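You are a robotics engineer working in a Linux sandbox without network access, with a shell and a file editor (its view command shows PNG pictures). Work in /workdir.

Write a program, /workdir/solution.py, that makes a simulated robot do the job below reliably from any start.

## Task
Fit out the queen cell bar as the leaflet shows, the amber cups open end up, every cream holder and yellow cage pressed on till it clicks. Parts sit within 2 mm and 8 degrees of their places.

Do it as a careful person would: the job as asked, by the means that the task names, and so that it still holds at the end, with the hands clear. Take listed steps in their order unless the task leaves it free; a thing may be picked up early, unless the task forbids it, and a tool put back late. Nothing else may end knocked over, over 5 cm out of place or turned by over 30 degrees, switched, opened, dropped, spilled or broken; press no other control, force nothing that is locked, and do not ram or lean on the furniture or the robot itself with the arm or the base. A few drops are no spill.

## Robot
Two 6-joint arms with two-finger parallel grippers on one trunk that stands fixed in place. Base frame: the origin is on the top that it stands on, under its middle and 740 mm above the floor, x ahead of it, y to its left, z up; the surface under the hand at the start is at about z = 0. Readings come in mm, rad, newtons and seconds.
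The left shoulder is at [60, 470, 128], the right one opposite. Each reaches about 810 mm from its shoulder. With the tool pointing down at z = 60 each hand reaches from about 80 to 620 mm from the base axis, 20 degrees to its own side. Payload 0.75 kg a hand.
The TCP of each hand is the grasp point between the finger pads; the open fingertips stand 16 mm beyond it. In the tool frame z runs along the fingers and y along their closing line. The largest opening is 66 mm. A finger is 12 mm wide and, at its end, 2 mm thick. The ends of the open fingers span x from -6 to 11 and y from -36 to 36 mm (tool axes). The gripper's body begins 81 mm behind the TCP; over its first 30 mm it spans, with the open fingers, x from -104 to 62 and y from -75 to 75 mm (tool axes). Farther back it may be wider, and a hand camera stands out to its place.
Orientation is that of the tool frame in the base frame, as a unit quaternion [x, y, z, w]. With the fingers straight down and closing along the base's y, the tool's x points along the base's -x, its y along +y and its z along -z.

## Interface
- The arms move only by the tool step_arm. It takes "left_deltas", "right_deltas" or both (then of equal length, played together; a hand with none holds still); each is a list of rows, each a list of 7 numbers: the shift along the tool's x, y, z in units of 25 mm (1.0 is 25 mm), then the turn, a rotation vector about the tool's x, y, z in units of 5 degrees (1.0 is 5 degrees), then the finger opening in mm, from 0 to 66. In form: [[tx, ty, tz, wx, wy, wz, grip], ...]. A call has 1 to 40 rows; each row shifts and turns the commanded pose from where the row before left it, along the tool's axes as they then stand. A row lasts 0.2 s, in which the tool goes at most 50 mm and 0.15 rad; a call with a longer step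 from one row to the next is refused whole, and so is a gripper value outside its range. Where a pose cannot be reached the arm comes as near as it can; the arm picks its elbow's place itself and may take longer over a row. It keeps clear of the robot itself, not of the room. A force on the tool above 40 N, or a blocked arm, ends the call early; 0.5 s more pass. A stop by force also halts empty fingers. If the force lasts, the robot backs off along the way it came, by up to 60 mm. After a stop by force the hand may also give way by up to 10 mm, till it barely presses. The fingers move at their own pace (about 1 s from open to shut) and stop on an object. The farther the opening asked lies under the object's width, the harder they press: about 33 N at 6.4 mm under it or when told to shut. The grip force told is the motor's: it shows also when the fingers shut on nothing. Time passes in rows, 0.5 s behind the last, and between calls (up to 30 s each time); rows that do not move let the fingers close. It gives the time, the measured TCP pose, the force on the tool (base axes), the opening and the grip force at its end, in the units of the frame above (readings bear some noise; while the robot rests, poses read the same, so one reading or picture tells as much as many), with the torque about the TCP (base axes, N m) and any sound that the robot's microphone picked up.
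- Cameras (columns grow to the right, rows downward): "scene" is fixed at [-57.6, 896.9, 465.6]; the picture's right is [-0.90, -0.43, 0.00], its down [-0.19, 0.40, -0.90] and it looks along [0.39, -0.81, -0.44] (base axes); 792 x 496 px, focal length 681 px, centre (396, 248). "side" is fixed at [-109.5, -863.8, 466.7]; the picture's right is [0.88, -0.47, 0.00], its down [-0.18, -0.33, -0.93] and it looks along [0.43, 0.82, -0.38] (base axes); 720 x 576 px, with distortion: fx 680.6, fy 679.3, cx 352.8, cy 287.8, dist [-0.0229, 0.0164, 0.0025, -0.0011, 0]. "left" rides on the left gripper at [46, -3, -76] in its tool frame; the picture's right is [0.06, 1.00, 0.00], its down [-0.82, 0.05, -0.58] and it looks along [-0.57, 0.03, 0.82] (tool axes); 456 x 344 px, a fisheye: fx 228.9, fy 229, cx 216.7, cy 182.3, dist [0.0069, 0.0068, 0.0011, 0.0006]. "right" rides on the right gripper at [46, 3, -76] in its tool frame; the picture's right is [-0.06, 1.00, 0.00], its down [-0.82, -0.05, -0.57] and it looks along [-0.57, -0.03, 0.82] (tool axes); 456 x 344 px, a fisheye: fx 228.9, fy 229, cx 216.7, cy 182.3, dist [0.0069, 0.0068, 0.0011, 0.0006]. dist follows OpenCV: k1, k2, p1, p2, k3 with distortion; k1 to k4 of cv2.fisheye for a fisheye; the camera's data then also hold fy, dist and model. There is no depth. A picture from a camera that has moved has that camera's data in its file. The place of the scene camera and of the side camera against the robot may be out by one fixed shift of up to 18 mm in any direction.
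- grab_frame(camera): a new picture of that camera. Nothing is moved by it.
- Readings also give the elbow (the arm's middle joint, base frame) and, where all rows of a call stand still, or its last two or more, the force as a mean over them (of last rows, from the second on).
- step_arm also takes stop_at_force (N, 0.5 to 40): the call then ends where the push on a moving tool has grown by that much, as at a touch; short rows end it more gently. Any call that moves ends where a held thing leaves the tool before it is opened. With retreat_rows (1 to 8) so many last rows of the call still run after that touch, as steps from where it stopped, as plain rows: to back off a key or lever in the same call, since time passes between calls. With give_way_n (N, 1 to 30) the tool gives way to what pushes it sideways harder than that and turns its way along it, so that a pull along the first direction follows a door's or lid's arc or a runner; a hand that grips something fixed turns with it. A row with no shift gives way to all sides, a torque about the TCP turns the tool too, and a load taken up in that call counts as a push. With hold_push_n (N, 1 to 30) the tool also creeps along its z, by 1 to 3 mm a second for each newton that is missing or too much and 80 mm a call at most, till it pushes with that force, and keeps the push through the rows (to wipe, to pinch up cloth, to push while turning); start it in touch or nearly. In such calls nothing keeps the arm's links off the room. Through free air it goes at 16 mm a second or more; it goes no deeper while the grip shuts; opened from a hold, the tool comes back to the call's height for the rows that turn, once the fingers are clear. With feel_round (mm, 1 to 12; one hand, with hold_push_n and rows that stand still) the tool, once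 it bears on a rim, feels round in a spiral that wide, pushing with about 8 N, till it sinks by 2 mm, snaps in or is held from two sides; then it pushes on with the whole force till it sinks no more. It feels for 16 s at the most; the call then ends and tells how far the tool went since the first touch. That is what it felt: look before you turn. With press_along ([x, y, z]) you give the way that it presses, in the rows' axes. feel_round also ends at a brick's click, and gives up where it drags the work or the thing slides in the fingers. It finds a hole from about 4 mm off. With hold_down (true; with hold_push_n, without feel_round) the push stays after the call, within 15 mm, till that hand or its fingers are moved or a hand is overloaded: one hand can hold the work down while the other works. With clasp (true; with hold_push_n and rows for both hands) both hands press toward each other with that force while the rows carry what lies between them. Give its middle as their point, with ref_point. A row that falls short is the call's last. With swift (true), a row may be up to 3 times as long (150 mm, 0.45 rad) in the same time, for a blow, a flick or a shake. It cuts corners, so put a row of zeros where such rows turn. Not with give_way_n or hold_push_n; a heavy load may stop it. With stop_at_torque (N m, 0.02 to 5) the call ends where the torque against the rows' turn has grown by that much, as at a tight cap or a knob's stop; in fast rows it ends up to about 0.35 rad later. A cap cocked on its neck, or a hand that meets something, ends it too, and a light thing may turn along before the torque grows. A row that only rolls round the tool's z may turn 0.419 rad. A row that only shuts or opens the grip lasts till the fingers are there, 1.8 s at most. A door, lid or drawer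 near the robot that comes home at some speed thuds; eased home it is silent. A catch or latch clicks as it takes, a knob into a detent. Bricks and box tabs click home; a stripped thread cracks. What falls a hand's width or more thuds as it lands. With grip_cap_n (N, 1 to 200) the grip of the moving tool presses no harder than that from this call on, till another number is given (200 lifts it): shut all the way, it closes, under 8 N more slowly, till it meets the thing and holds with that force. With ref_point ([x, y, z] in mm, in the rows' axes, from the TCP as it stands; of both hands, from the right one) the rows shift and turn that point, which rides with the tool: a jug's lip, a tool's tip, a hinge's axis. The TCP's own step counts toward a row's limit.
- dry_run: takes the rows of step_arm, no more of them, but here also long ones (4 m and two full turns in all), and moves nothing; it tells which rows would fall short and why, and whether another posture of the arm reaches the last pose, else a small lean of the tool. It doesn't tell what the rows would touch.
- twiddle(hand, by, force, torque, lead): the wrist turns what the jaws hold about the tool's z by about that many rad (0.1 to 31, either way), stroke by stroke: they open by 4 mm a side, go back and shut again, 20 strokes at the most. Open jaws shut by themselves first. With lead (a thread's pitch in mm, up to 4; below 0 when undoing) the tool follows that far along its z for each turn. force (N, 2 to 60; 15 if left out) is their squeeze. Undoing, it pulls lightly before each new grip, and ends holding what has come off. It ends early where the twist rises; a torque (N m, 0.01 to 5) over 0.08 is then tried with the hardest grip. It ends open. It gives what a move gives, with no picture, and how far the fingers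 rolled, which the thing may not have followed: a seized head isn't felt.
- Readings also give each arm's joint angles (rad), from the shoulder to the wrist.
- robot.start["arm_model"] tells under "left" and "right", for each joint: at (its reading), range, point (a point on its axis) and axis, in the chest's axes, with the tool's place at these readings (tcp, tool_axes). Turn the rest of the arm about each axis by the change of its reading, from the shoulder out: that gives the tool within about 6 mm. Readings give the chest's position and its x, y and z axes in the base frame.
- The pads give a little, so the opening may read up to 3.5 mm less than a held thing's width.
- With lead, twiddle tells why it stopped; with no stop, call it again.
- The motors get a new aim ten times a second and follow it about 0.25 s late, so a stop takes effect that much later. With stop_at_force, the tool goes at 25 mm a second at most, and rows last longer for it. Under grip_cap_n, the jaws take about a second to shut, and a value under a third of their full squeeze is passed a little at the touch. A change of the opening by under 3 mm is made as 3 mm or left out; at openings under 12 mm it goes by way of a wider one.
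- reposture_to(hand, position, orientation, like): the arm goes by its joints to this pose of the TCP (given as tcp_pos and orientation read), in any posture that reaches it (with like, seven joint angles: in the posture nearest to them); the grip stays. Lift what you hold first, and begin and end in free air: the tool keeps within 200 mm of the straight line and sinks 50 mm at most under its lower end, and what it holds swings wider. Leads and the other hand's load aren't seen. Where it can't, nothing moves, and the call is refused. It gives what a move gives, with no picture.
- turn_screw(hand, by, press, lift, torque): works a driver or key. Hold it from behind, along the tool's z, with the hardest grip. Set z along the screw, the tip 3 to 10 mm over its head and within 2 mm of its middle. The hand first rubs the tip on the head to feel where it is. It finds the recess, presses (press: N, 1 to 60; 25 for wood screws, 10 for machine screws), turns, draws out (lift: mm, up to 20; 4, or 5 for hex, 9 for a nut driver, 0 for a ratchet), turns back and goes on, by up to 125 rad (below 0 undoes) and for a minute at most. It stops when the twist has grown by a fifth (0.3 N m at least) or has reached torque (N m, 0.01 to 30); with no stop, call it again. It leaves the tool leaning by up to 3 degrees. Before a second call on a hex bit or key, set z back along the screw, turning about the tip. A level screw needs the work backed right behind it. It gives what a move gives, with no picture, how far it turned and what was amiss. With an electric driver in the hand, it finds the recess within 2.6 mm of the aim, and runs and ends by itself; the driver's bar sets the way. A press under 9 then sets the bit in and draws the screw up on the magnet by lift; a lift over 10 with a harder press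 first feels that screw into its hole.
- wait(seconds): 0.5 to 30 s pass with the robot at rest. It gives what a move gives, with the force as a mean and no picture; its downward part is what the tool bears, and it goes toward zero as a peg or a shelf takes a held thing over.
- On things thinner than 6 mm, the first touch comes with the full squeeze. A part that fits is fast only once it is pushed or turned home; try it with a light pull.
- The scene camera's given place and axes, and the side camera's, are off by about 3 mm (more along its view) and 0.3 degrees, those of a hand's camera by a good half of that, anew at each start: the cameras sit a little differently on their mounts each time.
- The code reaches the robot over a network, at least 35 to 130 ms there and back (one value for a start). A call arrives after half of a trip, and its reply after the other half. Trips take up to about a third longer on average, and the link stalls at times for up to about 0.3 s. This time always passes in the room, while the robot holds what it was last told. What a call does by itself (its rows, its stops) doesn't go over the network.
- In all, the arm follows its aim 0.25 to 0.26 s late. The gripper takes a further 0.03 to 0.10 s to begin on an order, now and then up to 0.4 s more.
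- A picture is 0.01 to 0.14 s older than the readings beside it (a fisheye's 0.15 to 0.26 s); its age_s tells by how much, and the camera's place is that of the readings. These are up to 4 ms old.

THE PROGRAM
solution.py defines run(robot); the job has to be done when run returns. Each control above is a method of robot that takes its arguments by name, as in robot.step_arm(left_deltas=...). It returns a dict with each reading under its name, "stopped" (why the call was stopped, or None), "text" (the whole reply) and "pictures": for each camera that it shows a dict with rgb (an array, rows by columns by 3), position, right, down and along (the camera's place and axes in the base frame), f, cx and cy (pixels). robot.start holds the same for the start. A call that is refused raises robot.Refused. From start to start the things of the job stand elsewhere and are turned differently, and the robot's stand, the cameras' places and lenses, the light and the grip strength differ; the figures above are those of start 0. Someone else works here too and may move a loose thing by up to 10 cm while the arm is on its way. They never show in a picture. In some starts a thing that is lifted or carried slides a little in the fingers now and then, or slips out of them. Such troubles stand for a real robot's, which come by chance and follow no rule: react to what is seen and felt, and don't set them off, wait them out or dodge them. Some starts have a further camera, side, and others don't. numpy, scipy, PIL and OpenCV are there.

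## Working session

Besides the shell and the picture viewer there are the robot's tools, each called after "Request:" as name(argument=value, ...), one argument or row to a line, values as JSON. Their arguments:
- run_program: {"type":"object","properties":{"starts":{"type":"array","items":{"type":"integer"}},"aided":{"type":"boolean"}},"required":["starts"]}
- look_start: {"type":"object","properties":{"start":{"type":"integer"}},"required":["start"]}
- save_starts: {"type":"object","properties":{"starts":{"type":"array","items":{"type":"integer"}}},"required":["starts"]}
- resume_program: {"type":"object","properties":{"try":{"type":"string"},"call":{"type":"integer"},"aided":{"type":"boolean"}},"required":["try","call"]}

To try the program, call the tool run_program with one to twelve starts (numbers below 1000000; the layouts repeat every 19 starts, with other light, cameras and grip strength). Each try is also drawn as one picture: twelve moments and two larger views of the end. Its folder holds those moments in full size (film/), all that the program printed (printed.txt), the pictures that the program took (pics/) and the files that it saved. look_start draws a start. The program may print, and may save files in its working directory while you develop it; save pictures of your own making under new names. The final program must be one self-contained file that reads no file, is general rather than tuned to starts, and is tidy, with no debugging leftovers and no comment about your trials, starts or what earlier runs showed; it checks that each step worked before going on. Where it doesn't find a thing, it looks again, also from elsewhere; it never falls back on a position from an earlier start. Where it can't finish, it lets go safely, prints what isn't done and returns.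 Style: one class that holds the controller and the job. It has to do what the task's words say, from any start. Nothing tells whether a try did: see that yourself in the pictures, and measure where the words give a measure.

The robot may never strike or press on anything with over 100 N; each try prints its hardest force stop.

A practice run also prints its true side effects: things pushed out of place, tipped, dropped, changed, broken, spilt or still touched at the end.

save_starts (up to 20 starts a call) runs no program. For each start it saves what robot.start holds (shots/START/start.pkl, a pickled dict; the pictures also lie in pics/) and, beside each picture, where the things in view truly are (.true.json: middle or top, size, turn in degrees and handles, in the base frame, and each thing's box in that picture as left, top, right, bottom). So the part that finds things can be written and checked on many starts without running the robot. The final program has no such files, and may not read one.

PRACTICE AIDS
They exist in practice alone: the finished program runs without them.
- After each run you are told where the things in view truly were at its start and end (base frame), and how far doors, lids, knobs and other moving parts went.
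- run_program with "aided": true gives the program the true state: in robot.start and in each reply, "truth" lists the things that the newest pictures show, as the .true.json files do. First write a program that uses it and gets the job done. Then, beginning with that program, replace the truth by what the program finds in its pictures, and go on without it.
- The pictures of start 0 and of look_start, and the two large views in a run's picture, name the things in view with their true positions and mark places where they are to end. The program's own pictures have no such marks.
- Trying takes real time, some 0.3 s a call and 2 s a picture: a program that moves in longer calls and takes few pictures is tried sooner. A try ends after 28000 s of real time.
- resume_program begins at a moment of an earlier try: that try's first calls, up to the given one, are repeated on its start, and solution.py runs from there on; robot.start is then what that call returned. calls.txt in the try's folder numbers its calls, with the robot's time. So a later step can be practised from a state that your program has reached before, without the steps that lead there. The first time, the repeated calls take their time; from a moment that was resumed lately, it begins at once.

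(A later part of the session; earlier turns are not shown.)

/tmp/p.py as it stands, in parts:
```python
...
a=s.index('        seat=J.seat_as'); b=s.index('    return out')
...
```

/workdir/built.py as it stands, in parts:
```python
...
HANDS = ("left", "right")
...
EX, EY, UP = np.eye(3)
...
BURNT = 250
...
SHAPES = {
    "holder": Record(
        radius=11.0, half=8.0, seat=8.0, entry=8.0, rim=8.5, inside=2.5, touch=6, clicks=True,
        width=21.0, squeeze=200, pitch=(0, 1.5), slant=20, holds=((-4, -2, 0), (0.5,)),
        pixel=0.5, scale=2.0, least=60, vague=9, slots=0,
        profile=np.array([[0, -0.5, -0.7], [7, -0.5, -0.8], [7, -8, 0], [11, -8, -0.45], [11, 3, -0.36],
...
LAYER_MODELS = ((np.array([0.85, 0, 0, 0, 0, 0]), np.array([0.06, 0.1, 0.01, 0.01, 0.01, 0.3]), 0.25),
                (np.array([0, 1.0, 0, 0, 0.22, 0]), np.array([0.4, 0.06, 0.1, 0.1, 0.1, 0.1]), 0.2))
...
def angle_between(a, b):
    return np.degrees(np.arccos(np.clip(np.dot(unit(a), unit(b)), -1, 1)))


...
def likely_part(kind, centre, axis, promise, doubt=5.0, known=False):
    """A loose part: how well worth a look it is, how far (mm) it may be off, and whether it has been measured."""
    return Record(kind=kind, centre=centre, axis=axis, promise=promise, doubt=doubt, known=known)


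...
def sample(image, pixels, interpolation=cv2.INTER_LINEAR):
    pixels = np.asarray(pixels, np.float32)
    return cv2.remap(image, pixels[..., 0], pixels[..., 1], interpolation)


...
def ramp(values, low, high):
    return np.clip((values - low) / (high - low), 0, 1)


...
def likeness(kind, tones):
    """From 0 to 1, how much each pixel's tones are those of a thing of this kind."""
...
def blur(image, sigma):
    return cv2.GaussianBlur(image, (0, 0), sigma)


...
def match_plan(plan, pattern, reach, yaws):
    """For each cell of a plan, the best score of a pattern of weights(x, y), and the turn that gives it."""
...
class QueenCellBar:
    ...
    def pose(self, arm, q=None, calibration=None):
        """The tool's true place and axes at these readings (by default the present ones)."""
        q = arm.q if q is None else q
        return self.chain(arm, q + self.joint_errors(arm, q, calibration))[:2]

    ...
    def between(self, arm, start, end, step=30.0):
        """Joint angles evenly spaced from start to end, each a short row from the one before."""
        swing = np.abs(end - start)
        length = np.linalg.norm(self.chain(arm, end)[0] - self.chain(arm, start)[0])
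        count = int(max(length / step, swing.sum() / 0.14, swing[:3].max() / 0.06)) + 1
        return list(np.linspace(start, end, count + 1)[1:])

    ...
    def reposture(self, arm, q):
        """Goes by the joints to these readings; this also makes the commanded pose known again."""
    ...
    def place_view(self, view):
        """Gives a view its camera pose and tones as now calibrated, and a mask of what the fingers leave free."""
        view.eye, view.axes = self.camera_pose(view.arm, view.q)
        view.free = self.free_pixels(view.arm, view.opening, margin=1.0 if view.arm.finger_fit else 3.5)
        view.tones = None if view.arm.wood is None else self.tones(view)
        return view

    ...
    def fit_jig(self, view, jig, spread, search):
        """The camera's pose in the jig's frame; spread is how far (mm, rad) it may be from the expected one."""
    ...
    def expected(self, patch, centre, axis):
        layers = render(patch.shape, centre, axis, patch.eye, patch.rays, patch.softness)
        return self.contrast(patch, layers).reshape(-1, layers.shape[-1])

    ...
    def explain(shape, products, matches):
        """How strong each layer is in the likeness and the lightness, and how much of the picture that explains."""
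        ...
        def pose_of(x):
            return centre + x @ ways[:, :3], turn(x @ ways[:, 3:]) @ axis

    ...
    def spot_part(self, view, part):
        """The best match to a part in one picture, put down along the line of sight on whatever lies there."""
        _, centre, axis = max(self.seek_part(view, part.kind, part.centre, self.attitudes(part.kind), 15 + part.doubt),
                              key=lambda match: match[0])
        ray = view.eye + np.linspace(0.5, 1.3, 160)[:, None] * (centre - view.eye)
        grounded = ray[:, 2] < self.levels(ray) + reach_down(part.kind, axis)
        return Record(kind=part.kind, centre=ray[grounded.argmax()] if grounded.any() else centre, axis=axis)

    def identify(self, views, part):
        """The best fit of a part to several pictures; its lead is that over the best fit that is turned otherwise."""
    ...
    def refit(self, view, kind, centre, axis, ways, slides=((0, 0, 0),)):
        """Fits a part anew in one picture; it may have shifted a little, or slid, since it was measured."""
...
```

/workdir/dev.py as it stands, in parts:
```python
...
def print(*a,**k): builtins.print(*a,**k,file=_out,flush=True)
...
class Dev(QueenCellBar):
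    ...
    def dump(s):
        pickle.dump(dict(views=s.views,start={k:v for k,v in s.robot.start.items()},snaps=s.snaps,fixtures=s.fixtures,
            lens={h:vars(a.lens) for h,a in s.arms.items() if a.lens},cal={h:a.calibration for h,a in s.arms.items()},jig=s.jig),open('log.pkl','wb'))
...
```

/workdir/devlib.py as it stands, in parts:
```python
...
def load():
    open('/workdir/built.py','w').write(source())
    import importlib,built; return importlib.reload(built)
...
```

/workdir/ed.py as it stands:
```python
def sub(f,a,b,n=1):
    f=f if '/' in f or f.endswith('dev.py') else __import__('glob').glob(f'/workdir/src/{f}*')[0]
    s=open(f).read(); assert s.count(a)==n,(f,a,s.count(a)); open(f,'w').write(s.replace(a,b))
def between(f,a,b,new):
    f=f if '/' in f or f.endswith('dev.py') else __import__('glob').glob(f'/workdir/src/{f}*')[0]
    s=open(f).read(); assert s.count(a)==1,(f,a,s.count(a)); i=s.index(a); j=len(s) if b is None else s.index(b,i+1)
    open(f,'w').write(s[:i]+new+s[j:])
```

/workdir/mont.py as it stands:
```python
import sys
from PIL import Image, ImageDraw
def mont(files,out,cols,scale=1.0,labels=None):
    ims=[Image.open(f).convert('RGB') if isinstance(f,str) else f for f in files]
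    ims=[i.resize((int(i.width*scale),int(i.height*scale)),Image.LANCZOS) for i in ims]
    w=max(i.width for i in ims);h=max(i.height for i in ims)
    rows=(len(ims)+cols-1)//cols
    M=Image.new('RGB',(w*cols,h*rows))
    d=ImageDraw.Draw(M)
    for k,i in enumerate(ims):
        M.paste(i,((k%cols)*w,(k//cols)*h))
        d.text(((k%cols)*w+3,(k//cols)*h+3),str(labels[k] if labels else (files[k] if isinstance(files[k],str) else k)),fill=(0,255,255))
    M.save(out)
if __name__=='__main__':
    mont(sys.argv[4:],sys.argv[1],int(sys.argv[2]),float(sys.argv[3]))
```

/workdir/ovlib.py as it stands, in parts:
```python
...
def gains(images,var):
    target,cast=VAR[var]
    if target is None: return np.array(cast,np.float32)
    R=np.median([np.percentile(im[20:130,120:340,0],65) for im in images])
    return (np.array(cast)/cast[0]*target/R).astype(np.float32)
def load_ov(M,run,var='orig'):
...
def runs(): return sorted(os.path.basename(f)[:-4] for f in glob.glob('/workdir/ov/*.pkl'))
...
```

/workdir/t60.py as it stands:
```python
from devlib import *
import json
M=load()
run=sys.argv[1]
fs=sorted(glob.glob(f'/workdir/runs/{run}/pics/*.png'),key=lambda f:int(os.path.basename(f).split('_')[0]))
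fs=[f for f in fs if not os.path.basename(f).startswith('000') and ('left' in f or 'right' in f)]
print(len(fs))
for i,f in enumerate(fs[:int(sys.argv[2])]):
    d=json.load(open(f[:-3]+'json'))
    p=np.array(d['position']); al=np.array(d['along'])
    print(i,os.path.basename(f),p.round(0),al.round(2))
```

```bash
cd /workdir && cat > e103.py <<'EOF'
from ed import sub, between
sub('10_', '''        return opened(likeness("holder", tones) * ramp(light, -1.3, -0.9), 5)
''', '''        # Its light rim shows beside its dark hollow even where glare leaves it no colour.
        ringed = np.minimum(*(blur(morph(light, hat, 9), 2) for hat in (cv2.MORPH_TOPHAT, cv2.MORPH_BLACKHAT)))
        foreign = np.max([ramp(red, 0.07, 0.15), ramp(blue, -0.25, -0.4), ramp(light, -1.0, -1.3)], 0)
        cream = opened(likeness("holder", tones) * ramp(light, -1.3, -0.9), 5)
        return ramp(ringed, 0.015, 0.05) * (1 + cream - morph(blur(foreign, 0.7), cv2.MORPH_DILATE, 13)) / 2
''')
between('10_', 'def opened(image, width):', 'def match_plan(', '''def morph(image, operation, width):
    return cv2.morphologyEx(image, operation, cv2.getStructuringElement(cv2.MORPH_ELLIPSE, (width, width)))


def opened(image, width):
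    """The image without its bright specks and lines of less than this width."""
    return morph(blur(image, 0.7), cv2.MORPH_OPEN, width)


''')
EOF
python3 e103.py; cat > t72.py <<'EOF'
from ovlib import *
import multiprocessing as mp, collections
M=load(); from built import *
cv2.setNumThreads(1)
def one(a):
    run,variants=a
    L=pickle.load(open(f'runs/{run}/log.pkl','rb')); E=L['views']; out=[]
    for var in variants:
        J,V,_=load_ov(M,run,var); rng=np.random.default_rng(1)
        G={h:gains([cv2.imdecode(v.e['image'],1).astype(np.float32) for v in V if v.arm.hand==h],var) for h in HANDS}
        def view(i):
            e=E[i]; a=J.arms[e['hand']]; a.calibration=e['cal']
            return J.place_view(Record(arm=a,lens=a.lens,q=e['q'],image=np.minimum(cv2.imdecode(e['image'],1)*G[e['hand']],254).astype(np.float32),opening=e['opening'],e=e))
        n=collections.Counter()
        for i,e in enumerate(E):
            if e['tag']=='calibrate_arm' and i%3==0 and i>20:
                v=view(i); f=J.fit_jig(v,L['jig'],(4,.02),8)
                out.append((var,'jig','',i,None if f is None else Record(centre=f.axes.T@([0,0,33]-f.eye),axis=UP,score=f.count)))
            if not e['notes']: continue
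            f=e['notes'][-1][1]; key=e['tag'],f.kind
            if e['tag']=='examine':
                if E[i+1]['tag']=='examine' and E[i+1]['notes'] or f.score<SHAPES[f.kind].least: continue
                n[key]+=1
                if f.kind!='holder' and n[key]>3: continue
                j=i
                while E[j]['notes']: j-=1
                vs=[view(k) for k in range(j,i+1)]
                g=J.spot_part(vs[0],likely_part(f.kind,f.centre+np.r_[rng.normal(0,3,2),0],UP,1)); g=J.identify(vs,g)
            else:
                n[key]+=1
                if n[key]>(10 if f.kind=='holder' else 4): continue
                v=view(i); x,y,z=J.pose(v.arm,v.q)[1].T
                ways=[[4,0,0,0,0,0],[0,4,0,0,0,0],[0,0,0,0,0,.1]] if e['tag']=='pick' else [[*x*1.5,0,0,0],[*y*.5,0,0,0],[*z*2,0,0,0]] if e['tag']=='measure_held' else np.eye(6)[:3]
                g=J.refit(v,f.kind,f.centre+rng.normal(0,.5,3)*[1,1,0],f.axis,ways)
            out.append((var,e['tag'],f.kind,i,g))
            if var==variants[0]: out.append(('log',e['tag'],f.kind,i,f))
    return [(run,*o) for o in out]
R=[r for r in runs() if r[:3]>='032'][::int(os.environ.get('STEP',2))]
with mp.Pool(2) as p: O=sum(p.map(one,[(r,sys.argv[1:]) for r in R],1),[])
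pickle.dump(O,open('close.pkl','wb'))
exec(open('t73.py').read())
EOF
cat > t73.py <<'EOF'
from devlib import *
from built import *
O=pickle.load(open('close.pkl','rb'))
base={(o[0],o[4]):o[5] for o in O if o[1]=='orig'}
for key in sorted({o[2:4] for o in O}):
    print(key)
    for var in dict.fromkeys(o[1] for o in O):
        S=[(o,base[o[0],o[4]]) for o in O if o[2:4]==key and o[1]==var and base[o[0],o[4]] is not None]
        if not S: continue
        lost=sum(o[5] is None for o,b in S); S=[(o,b) for o,b in S if o[5] is not None]
        d=np.array([np.linalg.norm(o[5].centre-b.centre) for o,b in S]); a=np.array([angle_between(o[5].axis,b.axis) for o,b in S]); s=np.array([o[5].score for o,b in S])
        print('   %-5s n%d lost%d d'%(var,len(S),lost),np.percentile(d,[50,90,100]),'ang>25:',(a>25).sum(),'score',np.percentile(s,[0,5,50]).round())
EOF
export OMP_NUM_THREADS=1 OPENBLAS_NUM_THREADS=1; time STEP=3 python3 t72.py orig r290 r335 cool
```

```text
('confirm', 'cup')
   orig  n32 lost0 d [0. 0. 0.] ang>25: 0 score [312. 328. 373.]
   log   n32 lost0 d [0.67 2.06 2.37] ang>25: 0 score [280. 312. 370.]
   r290  n32 lost0 d [0.32 1.01 1.62] ang>25: 0 score [309. 332. 377.]
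   r335  n32 lost0 d [0.58 1.6  2.77] ang>25: 0 score [304. 318. 369.]
   cool  n32 lost0 d [0.31 0.87 1.39] ang>25: 0 score [308. 329. 372.]
('examine', 'cage')
   orig  n24 lost0 d [0. 0. 0.] ang>25: 0 score [1673. 1733. 3214.]
   log   n24 lost0 d [0.07 0.12 0.39] ang>25: 0 score [1627. 1697. 3158.]
   r290  n24 lost0 d [0.06 0.15 0.18] ang>25: 0 score [1589. 1727. 3159.]
   r335  n24 lost0 d [0.24 0.53 0.63] ang>25: 0 score [1328. 1470. 2801.]
   cool  n24 lost0 d [0.03 0.06 0.1 ] ang>25: 0 score [1700. 1795. 3263.]
('examine', 'cup')
   orig  n24 lost0 d [0. 0. 0.] ang>25: 0 score [577. 602. 710.]
   log   n24 lost0 d [0.11 0.22 0.27] ang>25: 0 score [566. 593. 706.]
   r290  n24 lost0 d [0.07 0.15 0.17] ang>25: 0 score [585. 618. 726.]
   r335  n24 lost0 d [0.13 0.24 0.46] ang>25: 0 score [576. 596. 716.]
   cool  n24 lost0 d [0.07 0.15 0.18] ang>25: 0 score [566. 611. 713.]
('examine', 'holder')
   orig  n48 lost0 d [0. 0. 0.] ang>25: 0 score [436. 446. 606.]
   log   n48 lost0 d [0.12 0.27 0.37] ang>25: 0 score [424. 459. 611.]
   r290  n48 lost0 d [0.29 0.82 1.06] ang>25: 0 score [144. 197. 424.]
   r335  n48 lost0 d [0.8  4.99 7.95] ang>25: 6 score [-32.  -1. 171.]
   cool  n48 lost0 d [0.1 0.2 0.4] ang>25: 0 score [400. 433. 585.]
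('jig', '')
   orig  n38 lost0 d [0. 0. 0.] ang>25: 0 score [ 67.  81. 146.]
   r290  n37 lost1 d [0.02 0.12 0.78] ang>25: 0 score [ 71.  80. 147.]
   r335  n36 lost2 d [0.03 0.16 0.36] ang>25: 0 score [ 72.  87. 148.]
   cool  n38 lost0 d [0. 0. 0.] ang>25: 0 score [ 67.  81. 146.]
('measure_held', 'cage')
   orig  n32 lost0 d [0. 0. 0.] ang>25: 0 score [232. 478. 989.]
   log   n32 lost0 d [0.32 0.85 1.23] ang>25: 0 score [227. 482. 984.]
   r290  n32 lost0 d [0.12 0.3  0.46] ang>25: 0 score [ 231.  284. 1016.]
   r335  n32 lost0 d [0.16 0.44 0.76] ang>25: 0 score [ 138.  191. 1030.]
   cool  n32 lost0 d [0.08 0.21 0.37] ang>25: 0 score [ 245.  495. 1011.]
('measure_held', 'cup')
   orig  n32 lost0 d [0. 0. 0.] ang>25: 0 score [181. 193. 251.]
   log   n32 lost0 d [0.63 1.97 2.59] ang>25: 0 score [167. 195. 247.]
   r290  n32 lost0 d [0.55 1.56 1.65] ang>25: 0 score [189. 214. 262.]
   r335  n32 lost0 d [0.57 1.77 2.47] ang>25: 0 score [191. 220. 263.]
   cool  n32 lost0 d [0.34 0.85 1.38] ang>25: 0 score [183. 186. 248.]
('measure_held', 'holder')
   orig  n80 lost0 d [0. 0. 0.] ang>25: 0 score [144. 174. 256.]
   log   n80 lost0 d [0.56 1.17 1.82] ang>25: 0 score [143. 168. 246.]
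   r290  n80 lost0 d [0.4  1.18 1.8 ] ang>25: 0 score [ 21.  60. 236.]
   r335  n80 lost0 d [0.66 1.66 3.49] ang>25: 0 score [-19.  21. 163.]
   cool  n80 lost0 d [0.17 0.5  1.45] ang>25: 0 score [136. 165. 236.]
('pick', 'cage')
   orig  n32 lost0 d [0. 0. 0.] ang>25: 0 score [ 301.  535. 1865.]
   log   n32 lost0 d [0.04 0.08 0.17] ang>25: 0 score [ 301.  518. 1843.]
   r290  n32 lost0 d [0.03 0.07 0.16] ang>25: 0 score [ 270.  541. 1854.]
   r335  n32 lost0 d [0.05 0.17 0.31] ang>25: 0 score [ 127.  351. 1719.]
   cool  n32 lost0 d [0.02 0.04 0.09] ang>25: 0 score [ 320.  555. 1895.]
('pick', 'cup')
   orig  n32 lost0 d [0. 0. 0.] ang>25: 0 score [-181.   29.  416.]
   log   n32 lost0 d [0.03 0.07 0.55] ang>25: 0 score [-182.   28.  413.]
   r290  n32 lost0 d [0.02 0.04 0.05] ang>25: 0 score [-181.   31.  424.]
   r335  n32 lost0 d [0.04 0.07 0.2 ] ang>25: 0 score [-181.   28.  424.]
   cool  n32 lost0 d [0.01 0.03 0.06] ang>25: 0 score [-181.   33.  419.]
('pick', 'holder')
   orig  n39 lost0 d [0. 0. 0.] ang>25: 0 score [123. 259. 359.]
   log   n39 lost0 d [0.06 0.16 0.52] ang>25: 0 score [178. 263. 359.]
   r290  n39 lost0 d [0.13 0.41 0.85] ang>25: 0 score [ -8.  56. 288.]
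   r335  n39 lost0 d [0.27 1.04 7.1 ] ang>25: 0 score [-81. -69.  81.]
   cool  n39 lost0 d [0.05 0.11 0.16] ang>25: 0 score [148. 270. 348.]
('put_on', 'cage')
   orig  n32 lost0 d [0. 0. 0.] ang>25: 0 score [ 763.  789. 1002.]
   log   n32 lost0 d [0.53 1.21 1.83] ang>25: 0 score [756. 769. 997.]
   r290  n32 lost0 d [0.16 0.62 0.83] ang>25: 0 score [ 501.  657. 1007.]
   r335  n32 lost0 d [0.15 0.99 1.42] ang>25: 0 score [287. 424. 978.]
   cool  n32 lost0 d [0.09 0.25 1.12] ang>25: 0 score [ 785.  810. 1013.]
('put_on', 'cup')
   orig  n32 lost0 d [0. 0. 0.] ang>25: 0 score [309. 323. 375.]
   log   n32 lost0 d [0.89 1.77 2.33] ang>25: 0 score [301. 310. 373.]
   r290  n32 lost0 d [0.34 1.18 1.61] ang>25: 0 score [309. 321. 382.]
   r335  n32 lost0 d [0.54 1.25 1.77] ang>25: 0 score [291. 314. 377.]
   cool  n32 lost0 d [0.25 0.86 1.64] ang>25: 0 score [310. 322. 377.]
('put_on', 'holder')
   orig  n32 lost0 d [0. 0. 0.] ang>25: 0 score [495. 515. 570.]
   log   n32 lost0 d [0.48 0.92 1.99] ang>25: 0 score [412. 498. 567.]
   r290  n32 lost0 d [0.25 1.02 1.42] ang>25: 0 score [219. 285. 527.]
   r335  n32 lost0 d [0.64 1.34 1.85] ang>25: 0 score [188. 204. 402.]
   cool  n32 lost0 d [0.21 0.41 1.32] ang>25: 0 score [407. 496. 569.]
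real	6m23.897s
user	12m19.293s
sys	0m1.893s
```

```bash
cd /workdir && cat > e104.py <<'EOF'
from ed import sub, between
between('50_', '''        alike = likeness(kind, tones)
''', '''        patch.seen = self.contrast''', '''        alike, patch.noises = likeness(kind, tones), np.array([noise for _, _, noise in LAYER_MODELS]) / shape.pixel
        if kind == "holder":
            # Where the green board borders on wood, a thin seam has the holder's colour; glare leaves it none.
            alike = opened(alike, 7)
            near = np.linalg.norm(across, axis=-1) < shape.radius + 4
            patch.noises[0] *= 1 + GLARE * (sample(view.image, pixels)[near] > BURNT).mean(0) @ MIX
''')
sub('50_', '''    def explain(shape, products, matches):''', '''    def explain(patch, products, matches):''')
sub('50_', '''        for channel, (usual, spread, noise) in enumerate(LAYER_MODELS):
            weight, prior = (shape.pixel / noise) ** 2, spread ** -2.0
''', '''        for channel, (usual, spread, _) in enumerate(LAYER_MODELS):
            weight, prior = patch.noises[channel] ** -2, spread ** -2.0
''')
sub('50_', 'self.explain(shape, ', 'self.explain(patch, ', 2)
sub('50_', '''        noises = np.array([noise for _, _, noise in LAYER_MODELS]) / shape.pixel
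''', '')
sub('50_', '''                changes = np.array([(self.expected(patch, *pose_of(x + step * e)) - layers) @ strengths / noises / step
''', '''                weights = strengths / patch.noises
                changes = np.array([(self.expected(patch, *pose_of(x + step * e)) - layers) @ weights / step
''')
sub('50_', '''((layers @ strengths - seen) / noises)''', '''(layers @ weights - seen / patch.noises)''')
sub('10_', 'BURNT = 250\n', 'BURNT = 250\nimport os; GLARE=float(os.environ.get("GLARE",3)); MIX=np.array(eval(os.environ.get("MIX","[1,1,0]")))\n')
EOF
python3 e104.py
sed -i "s/            if e\['tag'\]=='calibrate_arm' and i%3==0 and i>20:/            if os.environ.get('KIND') and (not e['notes'] or e['notes'][-1][1].kind!=os.environ['KIND']): continue\n&/" t72.py
export OMP_NUM_THREADS=1 OPENBLAS_NUM_THREADS=1; time KIND=holder GLARE=3 STEP=3 python3 t72.py orig r290 r335 | grep -v " log \| orig "; KIND=holder GLARE=8 STEP=3 python3 t72.py orig r290 r335 | grep -v " log "
```

```text
('examine', 'holder')
   r290  n48 lost0 d [0.28 0.51 0.75] ang>25: 0 score [172. 184. 318.]
   r335  n48 lost0 d [0.34 0.81 1.79] ang>25: 0 score [ 95. 146. 209.]
('measure_held', 'holder')
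   r290  n80 lost0 d [0.45 1.11 1.69] ang>25: 0 score [ 15.  47. 194.]
   r335  n80 lost0 d [0.7  1.64 3.57] ang>25: 0 score [  8.  37. 149.]
('pick', 'holder')
   r290  n39 lost0 d [0.12 0.34 0.59] ang>25: 0 score [ 76.  95. 231.]
   r335  n39 lost0 d [0.29 0.71 1.04] ang>25: 0 score [-69.  54. 110.]
('put_on', 'holder')
   r290  n32 lost0 d [0.31 0.78 1.78] ang>25: 0 score [243. 313. 436.]
   r335  n32 lost0 d [0.55 1.27 1.72] ang>25: 0 score [237. 263. 360.]
('examine', 'holder')
   orig  n48 lost0 d [0. 0. 0.] ang>25: 0 score [382. 430. 579.]
   r290  n48 lost0 d [0.27 0.55 0.87] ang>25: 0 score [164. 190. 273.]
   r335  n48 lost0 d [0.34 0.78 1.23] ang>25: 0 score [108. 169. 227.]
('measure_held', 'holder')
   orig  n80 lost0 d [0. 0. 0.] ang>25: 0 score [144. 174. 253.]
   r290  n80 lost0 d [0.53 1.36 2.1 ] ang>25: 0 score [ 13.  47. 175.]
   r335  n80 lost0 d [0.82 1.59 3.81] ang>25: 0 score [ 12.  45. 146.]
('pick', 'holder')
   orig  n39 lost0 d [0. 0. 0.] ang>25: 0 score [123. 156. 344.]
   r290  n39 lost0 d [0.15 0.37 0.6 ] ang>25: 0 score [ 82. 101. 224.]
   r335  n39 lost0 d [0.32 0.62 1.02] ang>25: 0 score [-54.  65. 114.]
('put_on', 'holder')
   orig  n32 lost0 d [0. 0. 0.] ang>25: 0 score [410. 437. 560.]
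   r290  n32 lost0 d [0.4  0.86 1.22] ang>25: 0 score [259. 305. 378.]
   r335  n32 lost0 d [0.49 1.19 1.84] ang>25: 0 score [249. 278. 357.]
real	2m22.334s
user	4m22.128s
sys	0m1.429s
```

```bash
cd /workdir && cat > e105.py <<'EOF'
from ed import sub, between
between('10_', 'import os; GLARE', '\n# The parts, in mm', '')
sub('50_', '''            patch.noises[0] *= 1 + GLARE * (sample(view.image, pixels)[near] > BURNT).mean(0) @ MIX
''', '''            patch.noises[0] *= 1 + 13 * (sample(view.image, pixels)[near] > BURNT).mean()
''')
sub('50_', '''        alike, patch.noises = likeness(kind, tones), np.array([noise for _, _, noise in LAYER_MODELS]) / shape.pixel
''', '''        patch.noises = np.array([noise for _, _, noise in LAYER_MODELS]) / shape.pixel
        alike = likeness(kind, tones)
''')
sub('90_', '''            self.reposture(arm, arm.q)
''', '''            with contextlib.suppress(self.robot.Refused):
                self.reposture(arm, arm.q)
''')
EOF
python3 e105.py; sed -n 72,82p src/10_head.py; python3 t60.py 036_start72 400 | sed -n '95,230p' | awk '{$1="";print}' | tr -d '[]' | awk '{printf "%s(%d,%d,%d) ", $1,$2,$3,$4} END{print ""}' | sed 's/\.png//g; s/_left/L/g; s/_right/R/g'
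```

```text
LEAFLET_HALF, LEAFLET_LEAN = 210.0, 34.0

# Where the bare table makes up most of what is seen (middle, half size); how far its tones vary; a burnt-out value.
TABLE_MIDDLE, TABLE_HALF = np.array([220.0, 0.0]), np.array([160.0, 520.0])
WOOD_SPREAD = np.array([0.7, 0.13, 0.19])
BURNT = 250

# The parts, in mm about their middles, in the order in which they are fitted.
# seat: the height of a fitted part's middle over the socket plate. entry: how much higher it first meets anything.
# rim: held up higher than this over its seat, it has missed the mouth. inside: this low it has surely found it.
# touch: a push of this many newtons tells that it bears on something.
486R(326,-449,371) 489R(328,-200,372) 493R(234,-115,381) 496R(110,-204,378) 499R(436,38,164) 502R(339,48,117) 505R(456,57,137) 521L(217,416,380) 524L(325,446,371) 527L(322,197,376) 530L(232,117,386) 533L(106,204,384) 539R(222,-417,378) 542R(326,-447,370) 545R(328,-197,370) 548R(232,-114,382) 551R(109,-204,379) 556R(438,34,161) 559R(339,44,118) 564L(432,8,170) 567L(335,40,123) 570L(446,24,146) 583L(446,26,136) 587L(266,-23,190) 597L(265,-22,164) 605L(266,-22,164) 609L(266,-22,163) 628L(266,-20,186) 631L(241,-22,196) 634L(280,-24,207) 637L(370,18,148) 641L(287,-38,178) 648L(285,-36,176) 651L(150,-78,94) 665L(84,-81,143) 668L(184,-92,123) 671L(98,-177,148) 685L(98,-176,148) 689L(267,-23,186) 697L(266,-22,161) 702L(267,-22,160) 713L(266,-22,183) 716L(239,-25,197) 719L(279,-25,206) 723L(370,19,146) 726L(265,-29,194) 733L(265,-28,183) 736L(143,-90,116) 752L(85,-78,145) 756L(185,-92,127) 759L(100,-176,146) 767L(101,-174,148) 771L(268,-20,186) 783L(266,-21,163) 792L(267,-21,163) 868L(260,-14,191) 871L(237,-25,200) 874L(280,-26,204) 877L(370,18,150) 881L(287,-34,182) 893L(286,-30,180) 896L(172,-102,104) 907L(144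,-90,143) 910L(207,-79,97) 915R(89,-181,152) 918R(180,-220,116) 922R(117,-139,137) 928R(116,-141,135) 931R(265,-173,184) 946R(267,-175,161) 953R(267,-175,161) 961R(266,-175,165) 976R(265,-173,186) 980L(218,230,160) 984L(115,211,85) 987L(144,224,51) 995L(144,228,49) 999L(171,276,136) 1011L(172,332,152) 1014L(280,334,121) 1017L(169,316,137) 1025L(166,314,135) 1028L(265,-22,190) 1038L(268,-22,163) 1048L(269,-23,162) 1143L(390,50,142) 1160R(227,-192,190) 1165L(218,415,381) 1168L(325,446,372) 1171L(324,195,376) 1174L(231,115,387) 1177L(106,205,383) 1183R(223,-418,381) 1186R(324,-449,371) 1189R(328,-197,370) 1192R(234,-116,380) 1195R(111,-205,378) 1200R(373,25,160) 1203R(277,36,117) 1206R(382,55,137) 1214R(382,54,133) 1217R(229,-19,185) 1224R(227,-19,160) 1237R(228,-18,182) 1240R(235,86,110) 1244R(297,153,157) 1249L(262,200,161) 1252L(343,273,126) 1255L(308,187,143) 1270L(310,185,143) 1273L(266,-87,194) 1279L(264,-86,171) 1293L(262,-87,190) 1296L(241,-73,201) 1299L(242,-70,208) 1302L(194,13,177) 1306L(262,-86,199) 1316L(260,-86,186) 1319L(88,-93,125) 1327L(88,-80,141) 1330L(185,-93,121) 1335R(90,-179,150) 1338R(180,-219,118) 1341R(117,-137,138) 1349R(114,-139,135) 1352R(265,-123,186) 1359R(265,-124,159) 1372R(265,-123,182) 1375R(174,80,103) 1378R(177,166,154) 1383L(163,211,155) 1386L(111,126,118) 1389L(183,209,137) 1402L(182,212,135) 1405L(244,-94,202) 1411L(242,-94,168) 
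```

```bash
cd /workdir; ls; ls src; wc -l src/*; cat final.py; cat mk.py
```

```text
D1.pkl
D2.pkl
D3.pkl
S.pkl
built.py
cal0.pkl
cal1.py
cal2.py
cal3.py
cal4.py
clean.py
close.pkl
dev.py
devlib.py
ds.py
dv.py
e1.py
e10.py
e100.py
e101.py
e102.py
e103.py
e104.py
e105.py
e11.py
e12.py
e13.py
e14.py
e15.py
e16.py
e17.py
e18.py
e2.py
e3.py
e5.py
e6.py
e7.py
e8.py
e9.py
ed.py
exp1.py
exp2.py
fg.py
fg2.py
final.py
fits_cage.pkl
fits_cup.pkl
fits_holder.pkl
fr.py
fr2.py
jig0.py
jig1.py
jig2.py
kin.py
lib0.py
lib1.py
mk.py
mont.py
o.sh
o1.txt
out.txt
ov
ovlib.py
p1.py
p2.py
pics
probe1.py
pv.py
rep.sh
runs
shots
simarm.py
slim.py
solution.py
src
src_bak1
src_bak2
src_bak3
src_bak4
src_bak5
src_bak6
st1.py
start0
sv.py
t1.py
t10.py
t11.py
t12.py
t13.py
t14.py
t15.py
t16.py
t17.py
t18.py
t19.py
t2.py
t20.py
t21.py
t22.py
t23.py
t24.py
t25.py
t26.py
t27.py
t28.py
t29.py
t3.py
t30.py
t31.py
t32.py
t33.py
t34.py
t35.py
t36.py
t37.py
t38.py
t39.py
t4.py
t40.py
t41.py
t5.py
t50.py
t51.py
t52.py
t53.py
t54.py
t55.py
t56.py
t57.py
t58.py
t59.py
t6.py
t60.py
t61.py
t62.py
t63.py
t64.py
t65.py
t66.py
t67.py
t68.py
t69.py
t7.py
t70.py
t71.py
t72.py
t73.py
t8.py
t9.py
tones.npy
top.py
truth.pkl
v
v_stand.png
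var71.py
wr.py
x0.py
x1.py
x2.py
10_head.py
20_arm.py
30_view.py
40_plan.py
50_parts.py
60_survey.py
70_choose.py
80_handle.py
90_job.py
   391 src/10_head.py
   224 src/20_arm.py
   260 src/30_view.py
   149 src/40_plan.py
   133 src/50_parts.py
   120 src/60_survey.py
   146 src/70_choose.py
   294 src/80_handle.py
   156 src/90_job.py
  1873 total
import ast, re, collections
from devlib import source
s=''.join(l for l in source().splitlines(True) if 'self.note(' not in l)
open('/workdir/clean.py','w').write(s)
t=ast.parse(s)
words=collections.Counter(re.findall(r'[A-Za-z_]\w*',re.sub(r'""".*?"""','',re.sub(r'#.*','',s),flags=re.S)))
for n in ast.walk(t):
    if isinstance(n,(ast.FunctionDef,ast.ClassDef)) and words[n.name]<2 and n.name not in('run','__init__'): print('unused def',n.name)
    if isinstance(n,(ast.Import,ast.ImportFrom)):
        for a in n.names:
            if words[a.asname or a.name]<2: print('unused import',a.name)
    if isinstance(n,ast.keyword) and n.arg and words[n.arg]<2: print('kw once',n.arg)
    if isinstance(n,ast.Attribute) and isinstance(n.ctx,ast.Store) and words[n.attr]<2: print('attr once',n.attr)
    if isinstance(n,ast.FunctionDef):
        st={x.id for x in ast.walk(n) if isinstance(x,ast.Name) and isinstance(x.ctx,ast.Store)}|{a.arg for a in n.args.args}
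        ld={x.id for x in ast.walk(n) if isinstance(x,ast.Name) and isinstance(x.ctx,ast.Load)}
        for u in st-ld-{'_'}: print('unused local',n.name,u)
for n in t.body:
    if isinstance(n,ast.Assign):
        for x in ast.walk(n.targets[0]):
            if isinstance(x,ast.Name) and words[x.id]<2: print('unused const',x.id)
loads={x.attr for x in ast.walk(t) if isinstance(x,ast.Attribute) and isinstance(x.ctx,ast.Load)}
for n in ast.walk(t):
    if isinstance(n,ast.Call) and (getattr(n.func,'id','')=='Record' or getattr(n.func,'attr','')=='update'):
        for k in n.keywords:
            if k.arg and k.arg not in loads: print('field never read',k.arg)
    if isinstance(n,ast.Attribute) and isinstance(n.ctx,ast.Store) and n.attr not in loads: print('attr never read',n.attr)
import builtins
top={x.id for n in t.body for x in ast.walk(n) if isinstance(n,ast.Assign) and isinstance(x,ast.Name) and isinstance(x.ctx,ast.Store)}|{n.name for n in t.body if isinstance(n,(ast.FunctionDef,ast.ClassDef))}|{a.asname or a.name for n in t.body if isinstance(n,(ast.Import,ast.ImportFrom)) for a in n.names}|set(dir(builtins))
def funcs(b):
    for n in b:
        if isinstance(n,ast.FunctionDef): yield n
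        elif isinstance(n,ast.ClassDef): yield from funcs(n.body)
meth={n.name for n in funcs(t.body)}|{x.attr for x in ast.walk(t) if isinstance(x,ast.Attribute) and isinstance(x.ctx,ast.Store)}
for n in funcs(t.body):
    st={x.id for x in ast.walk(n) if isinstance(x,ast.Name) and isinstance(x.ctx,ast.Store)}|{a.arg for x in ast.walk(n) if isinstance(x,ast.arguments) for a in x.args+[y for y in (x.vararg,x.kwarg) if y]}|{x.name for x in ast.walk(n) if isinstance(x,(ast.FunctionDef,ast.ExceptHandler))}
    for x in ast.walk(n):
        if isinstance(x,ast.Name) and isinstance(x.ctx,ast.Load) and x.id not in st|top: print('undefined',n.name,x.id)
        if isinstance(x,ast.Attribute) and getattr(x.value,'id','')=='self' and x.attr not in meth: print('no such attr',x.attr)
print(len(s.splitlines()),'lines, longest',max(map(len,s.splitlines())))
import sys
from devlib import source
d=open('/workdir/dev.py').read()
if len(sys.argv)>2: d=d.replace('RESUME=None',f'RESUME=({sys.argv[1]!r},{sys.argv[2]})')
s=source()
if '\ndef run(robot)' in s: s=s[:s.index('\ndef run(robot)')]
open('/workdir/solution.py','w').write(s+d)
```

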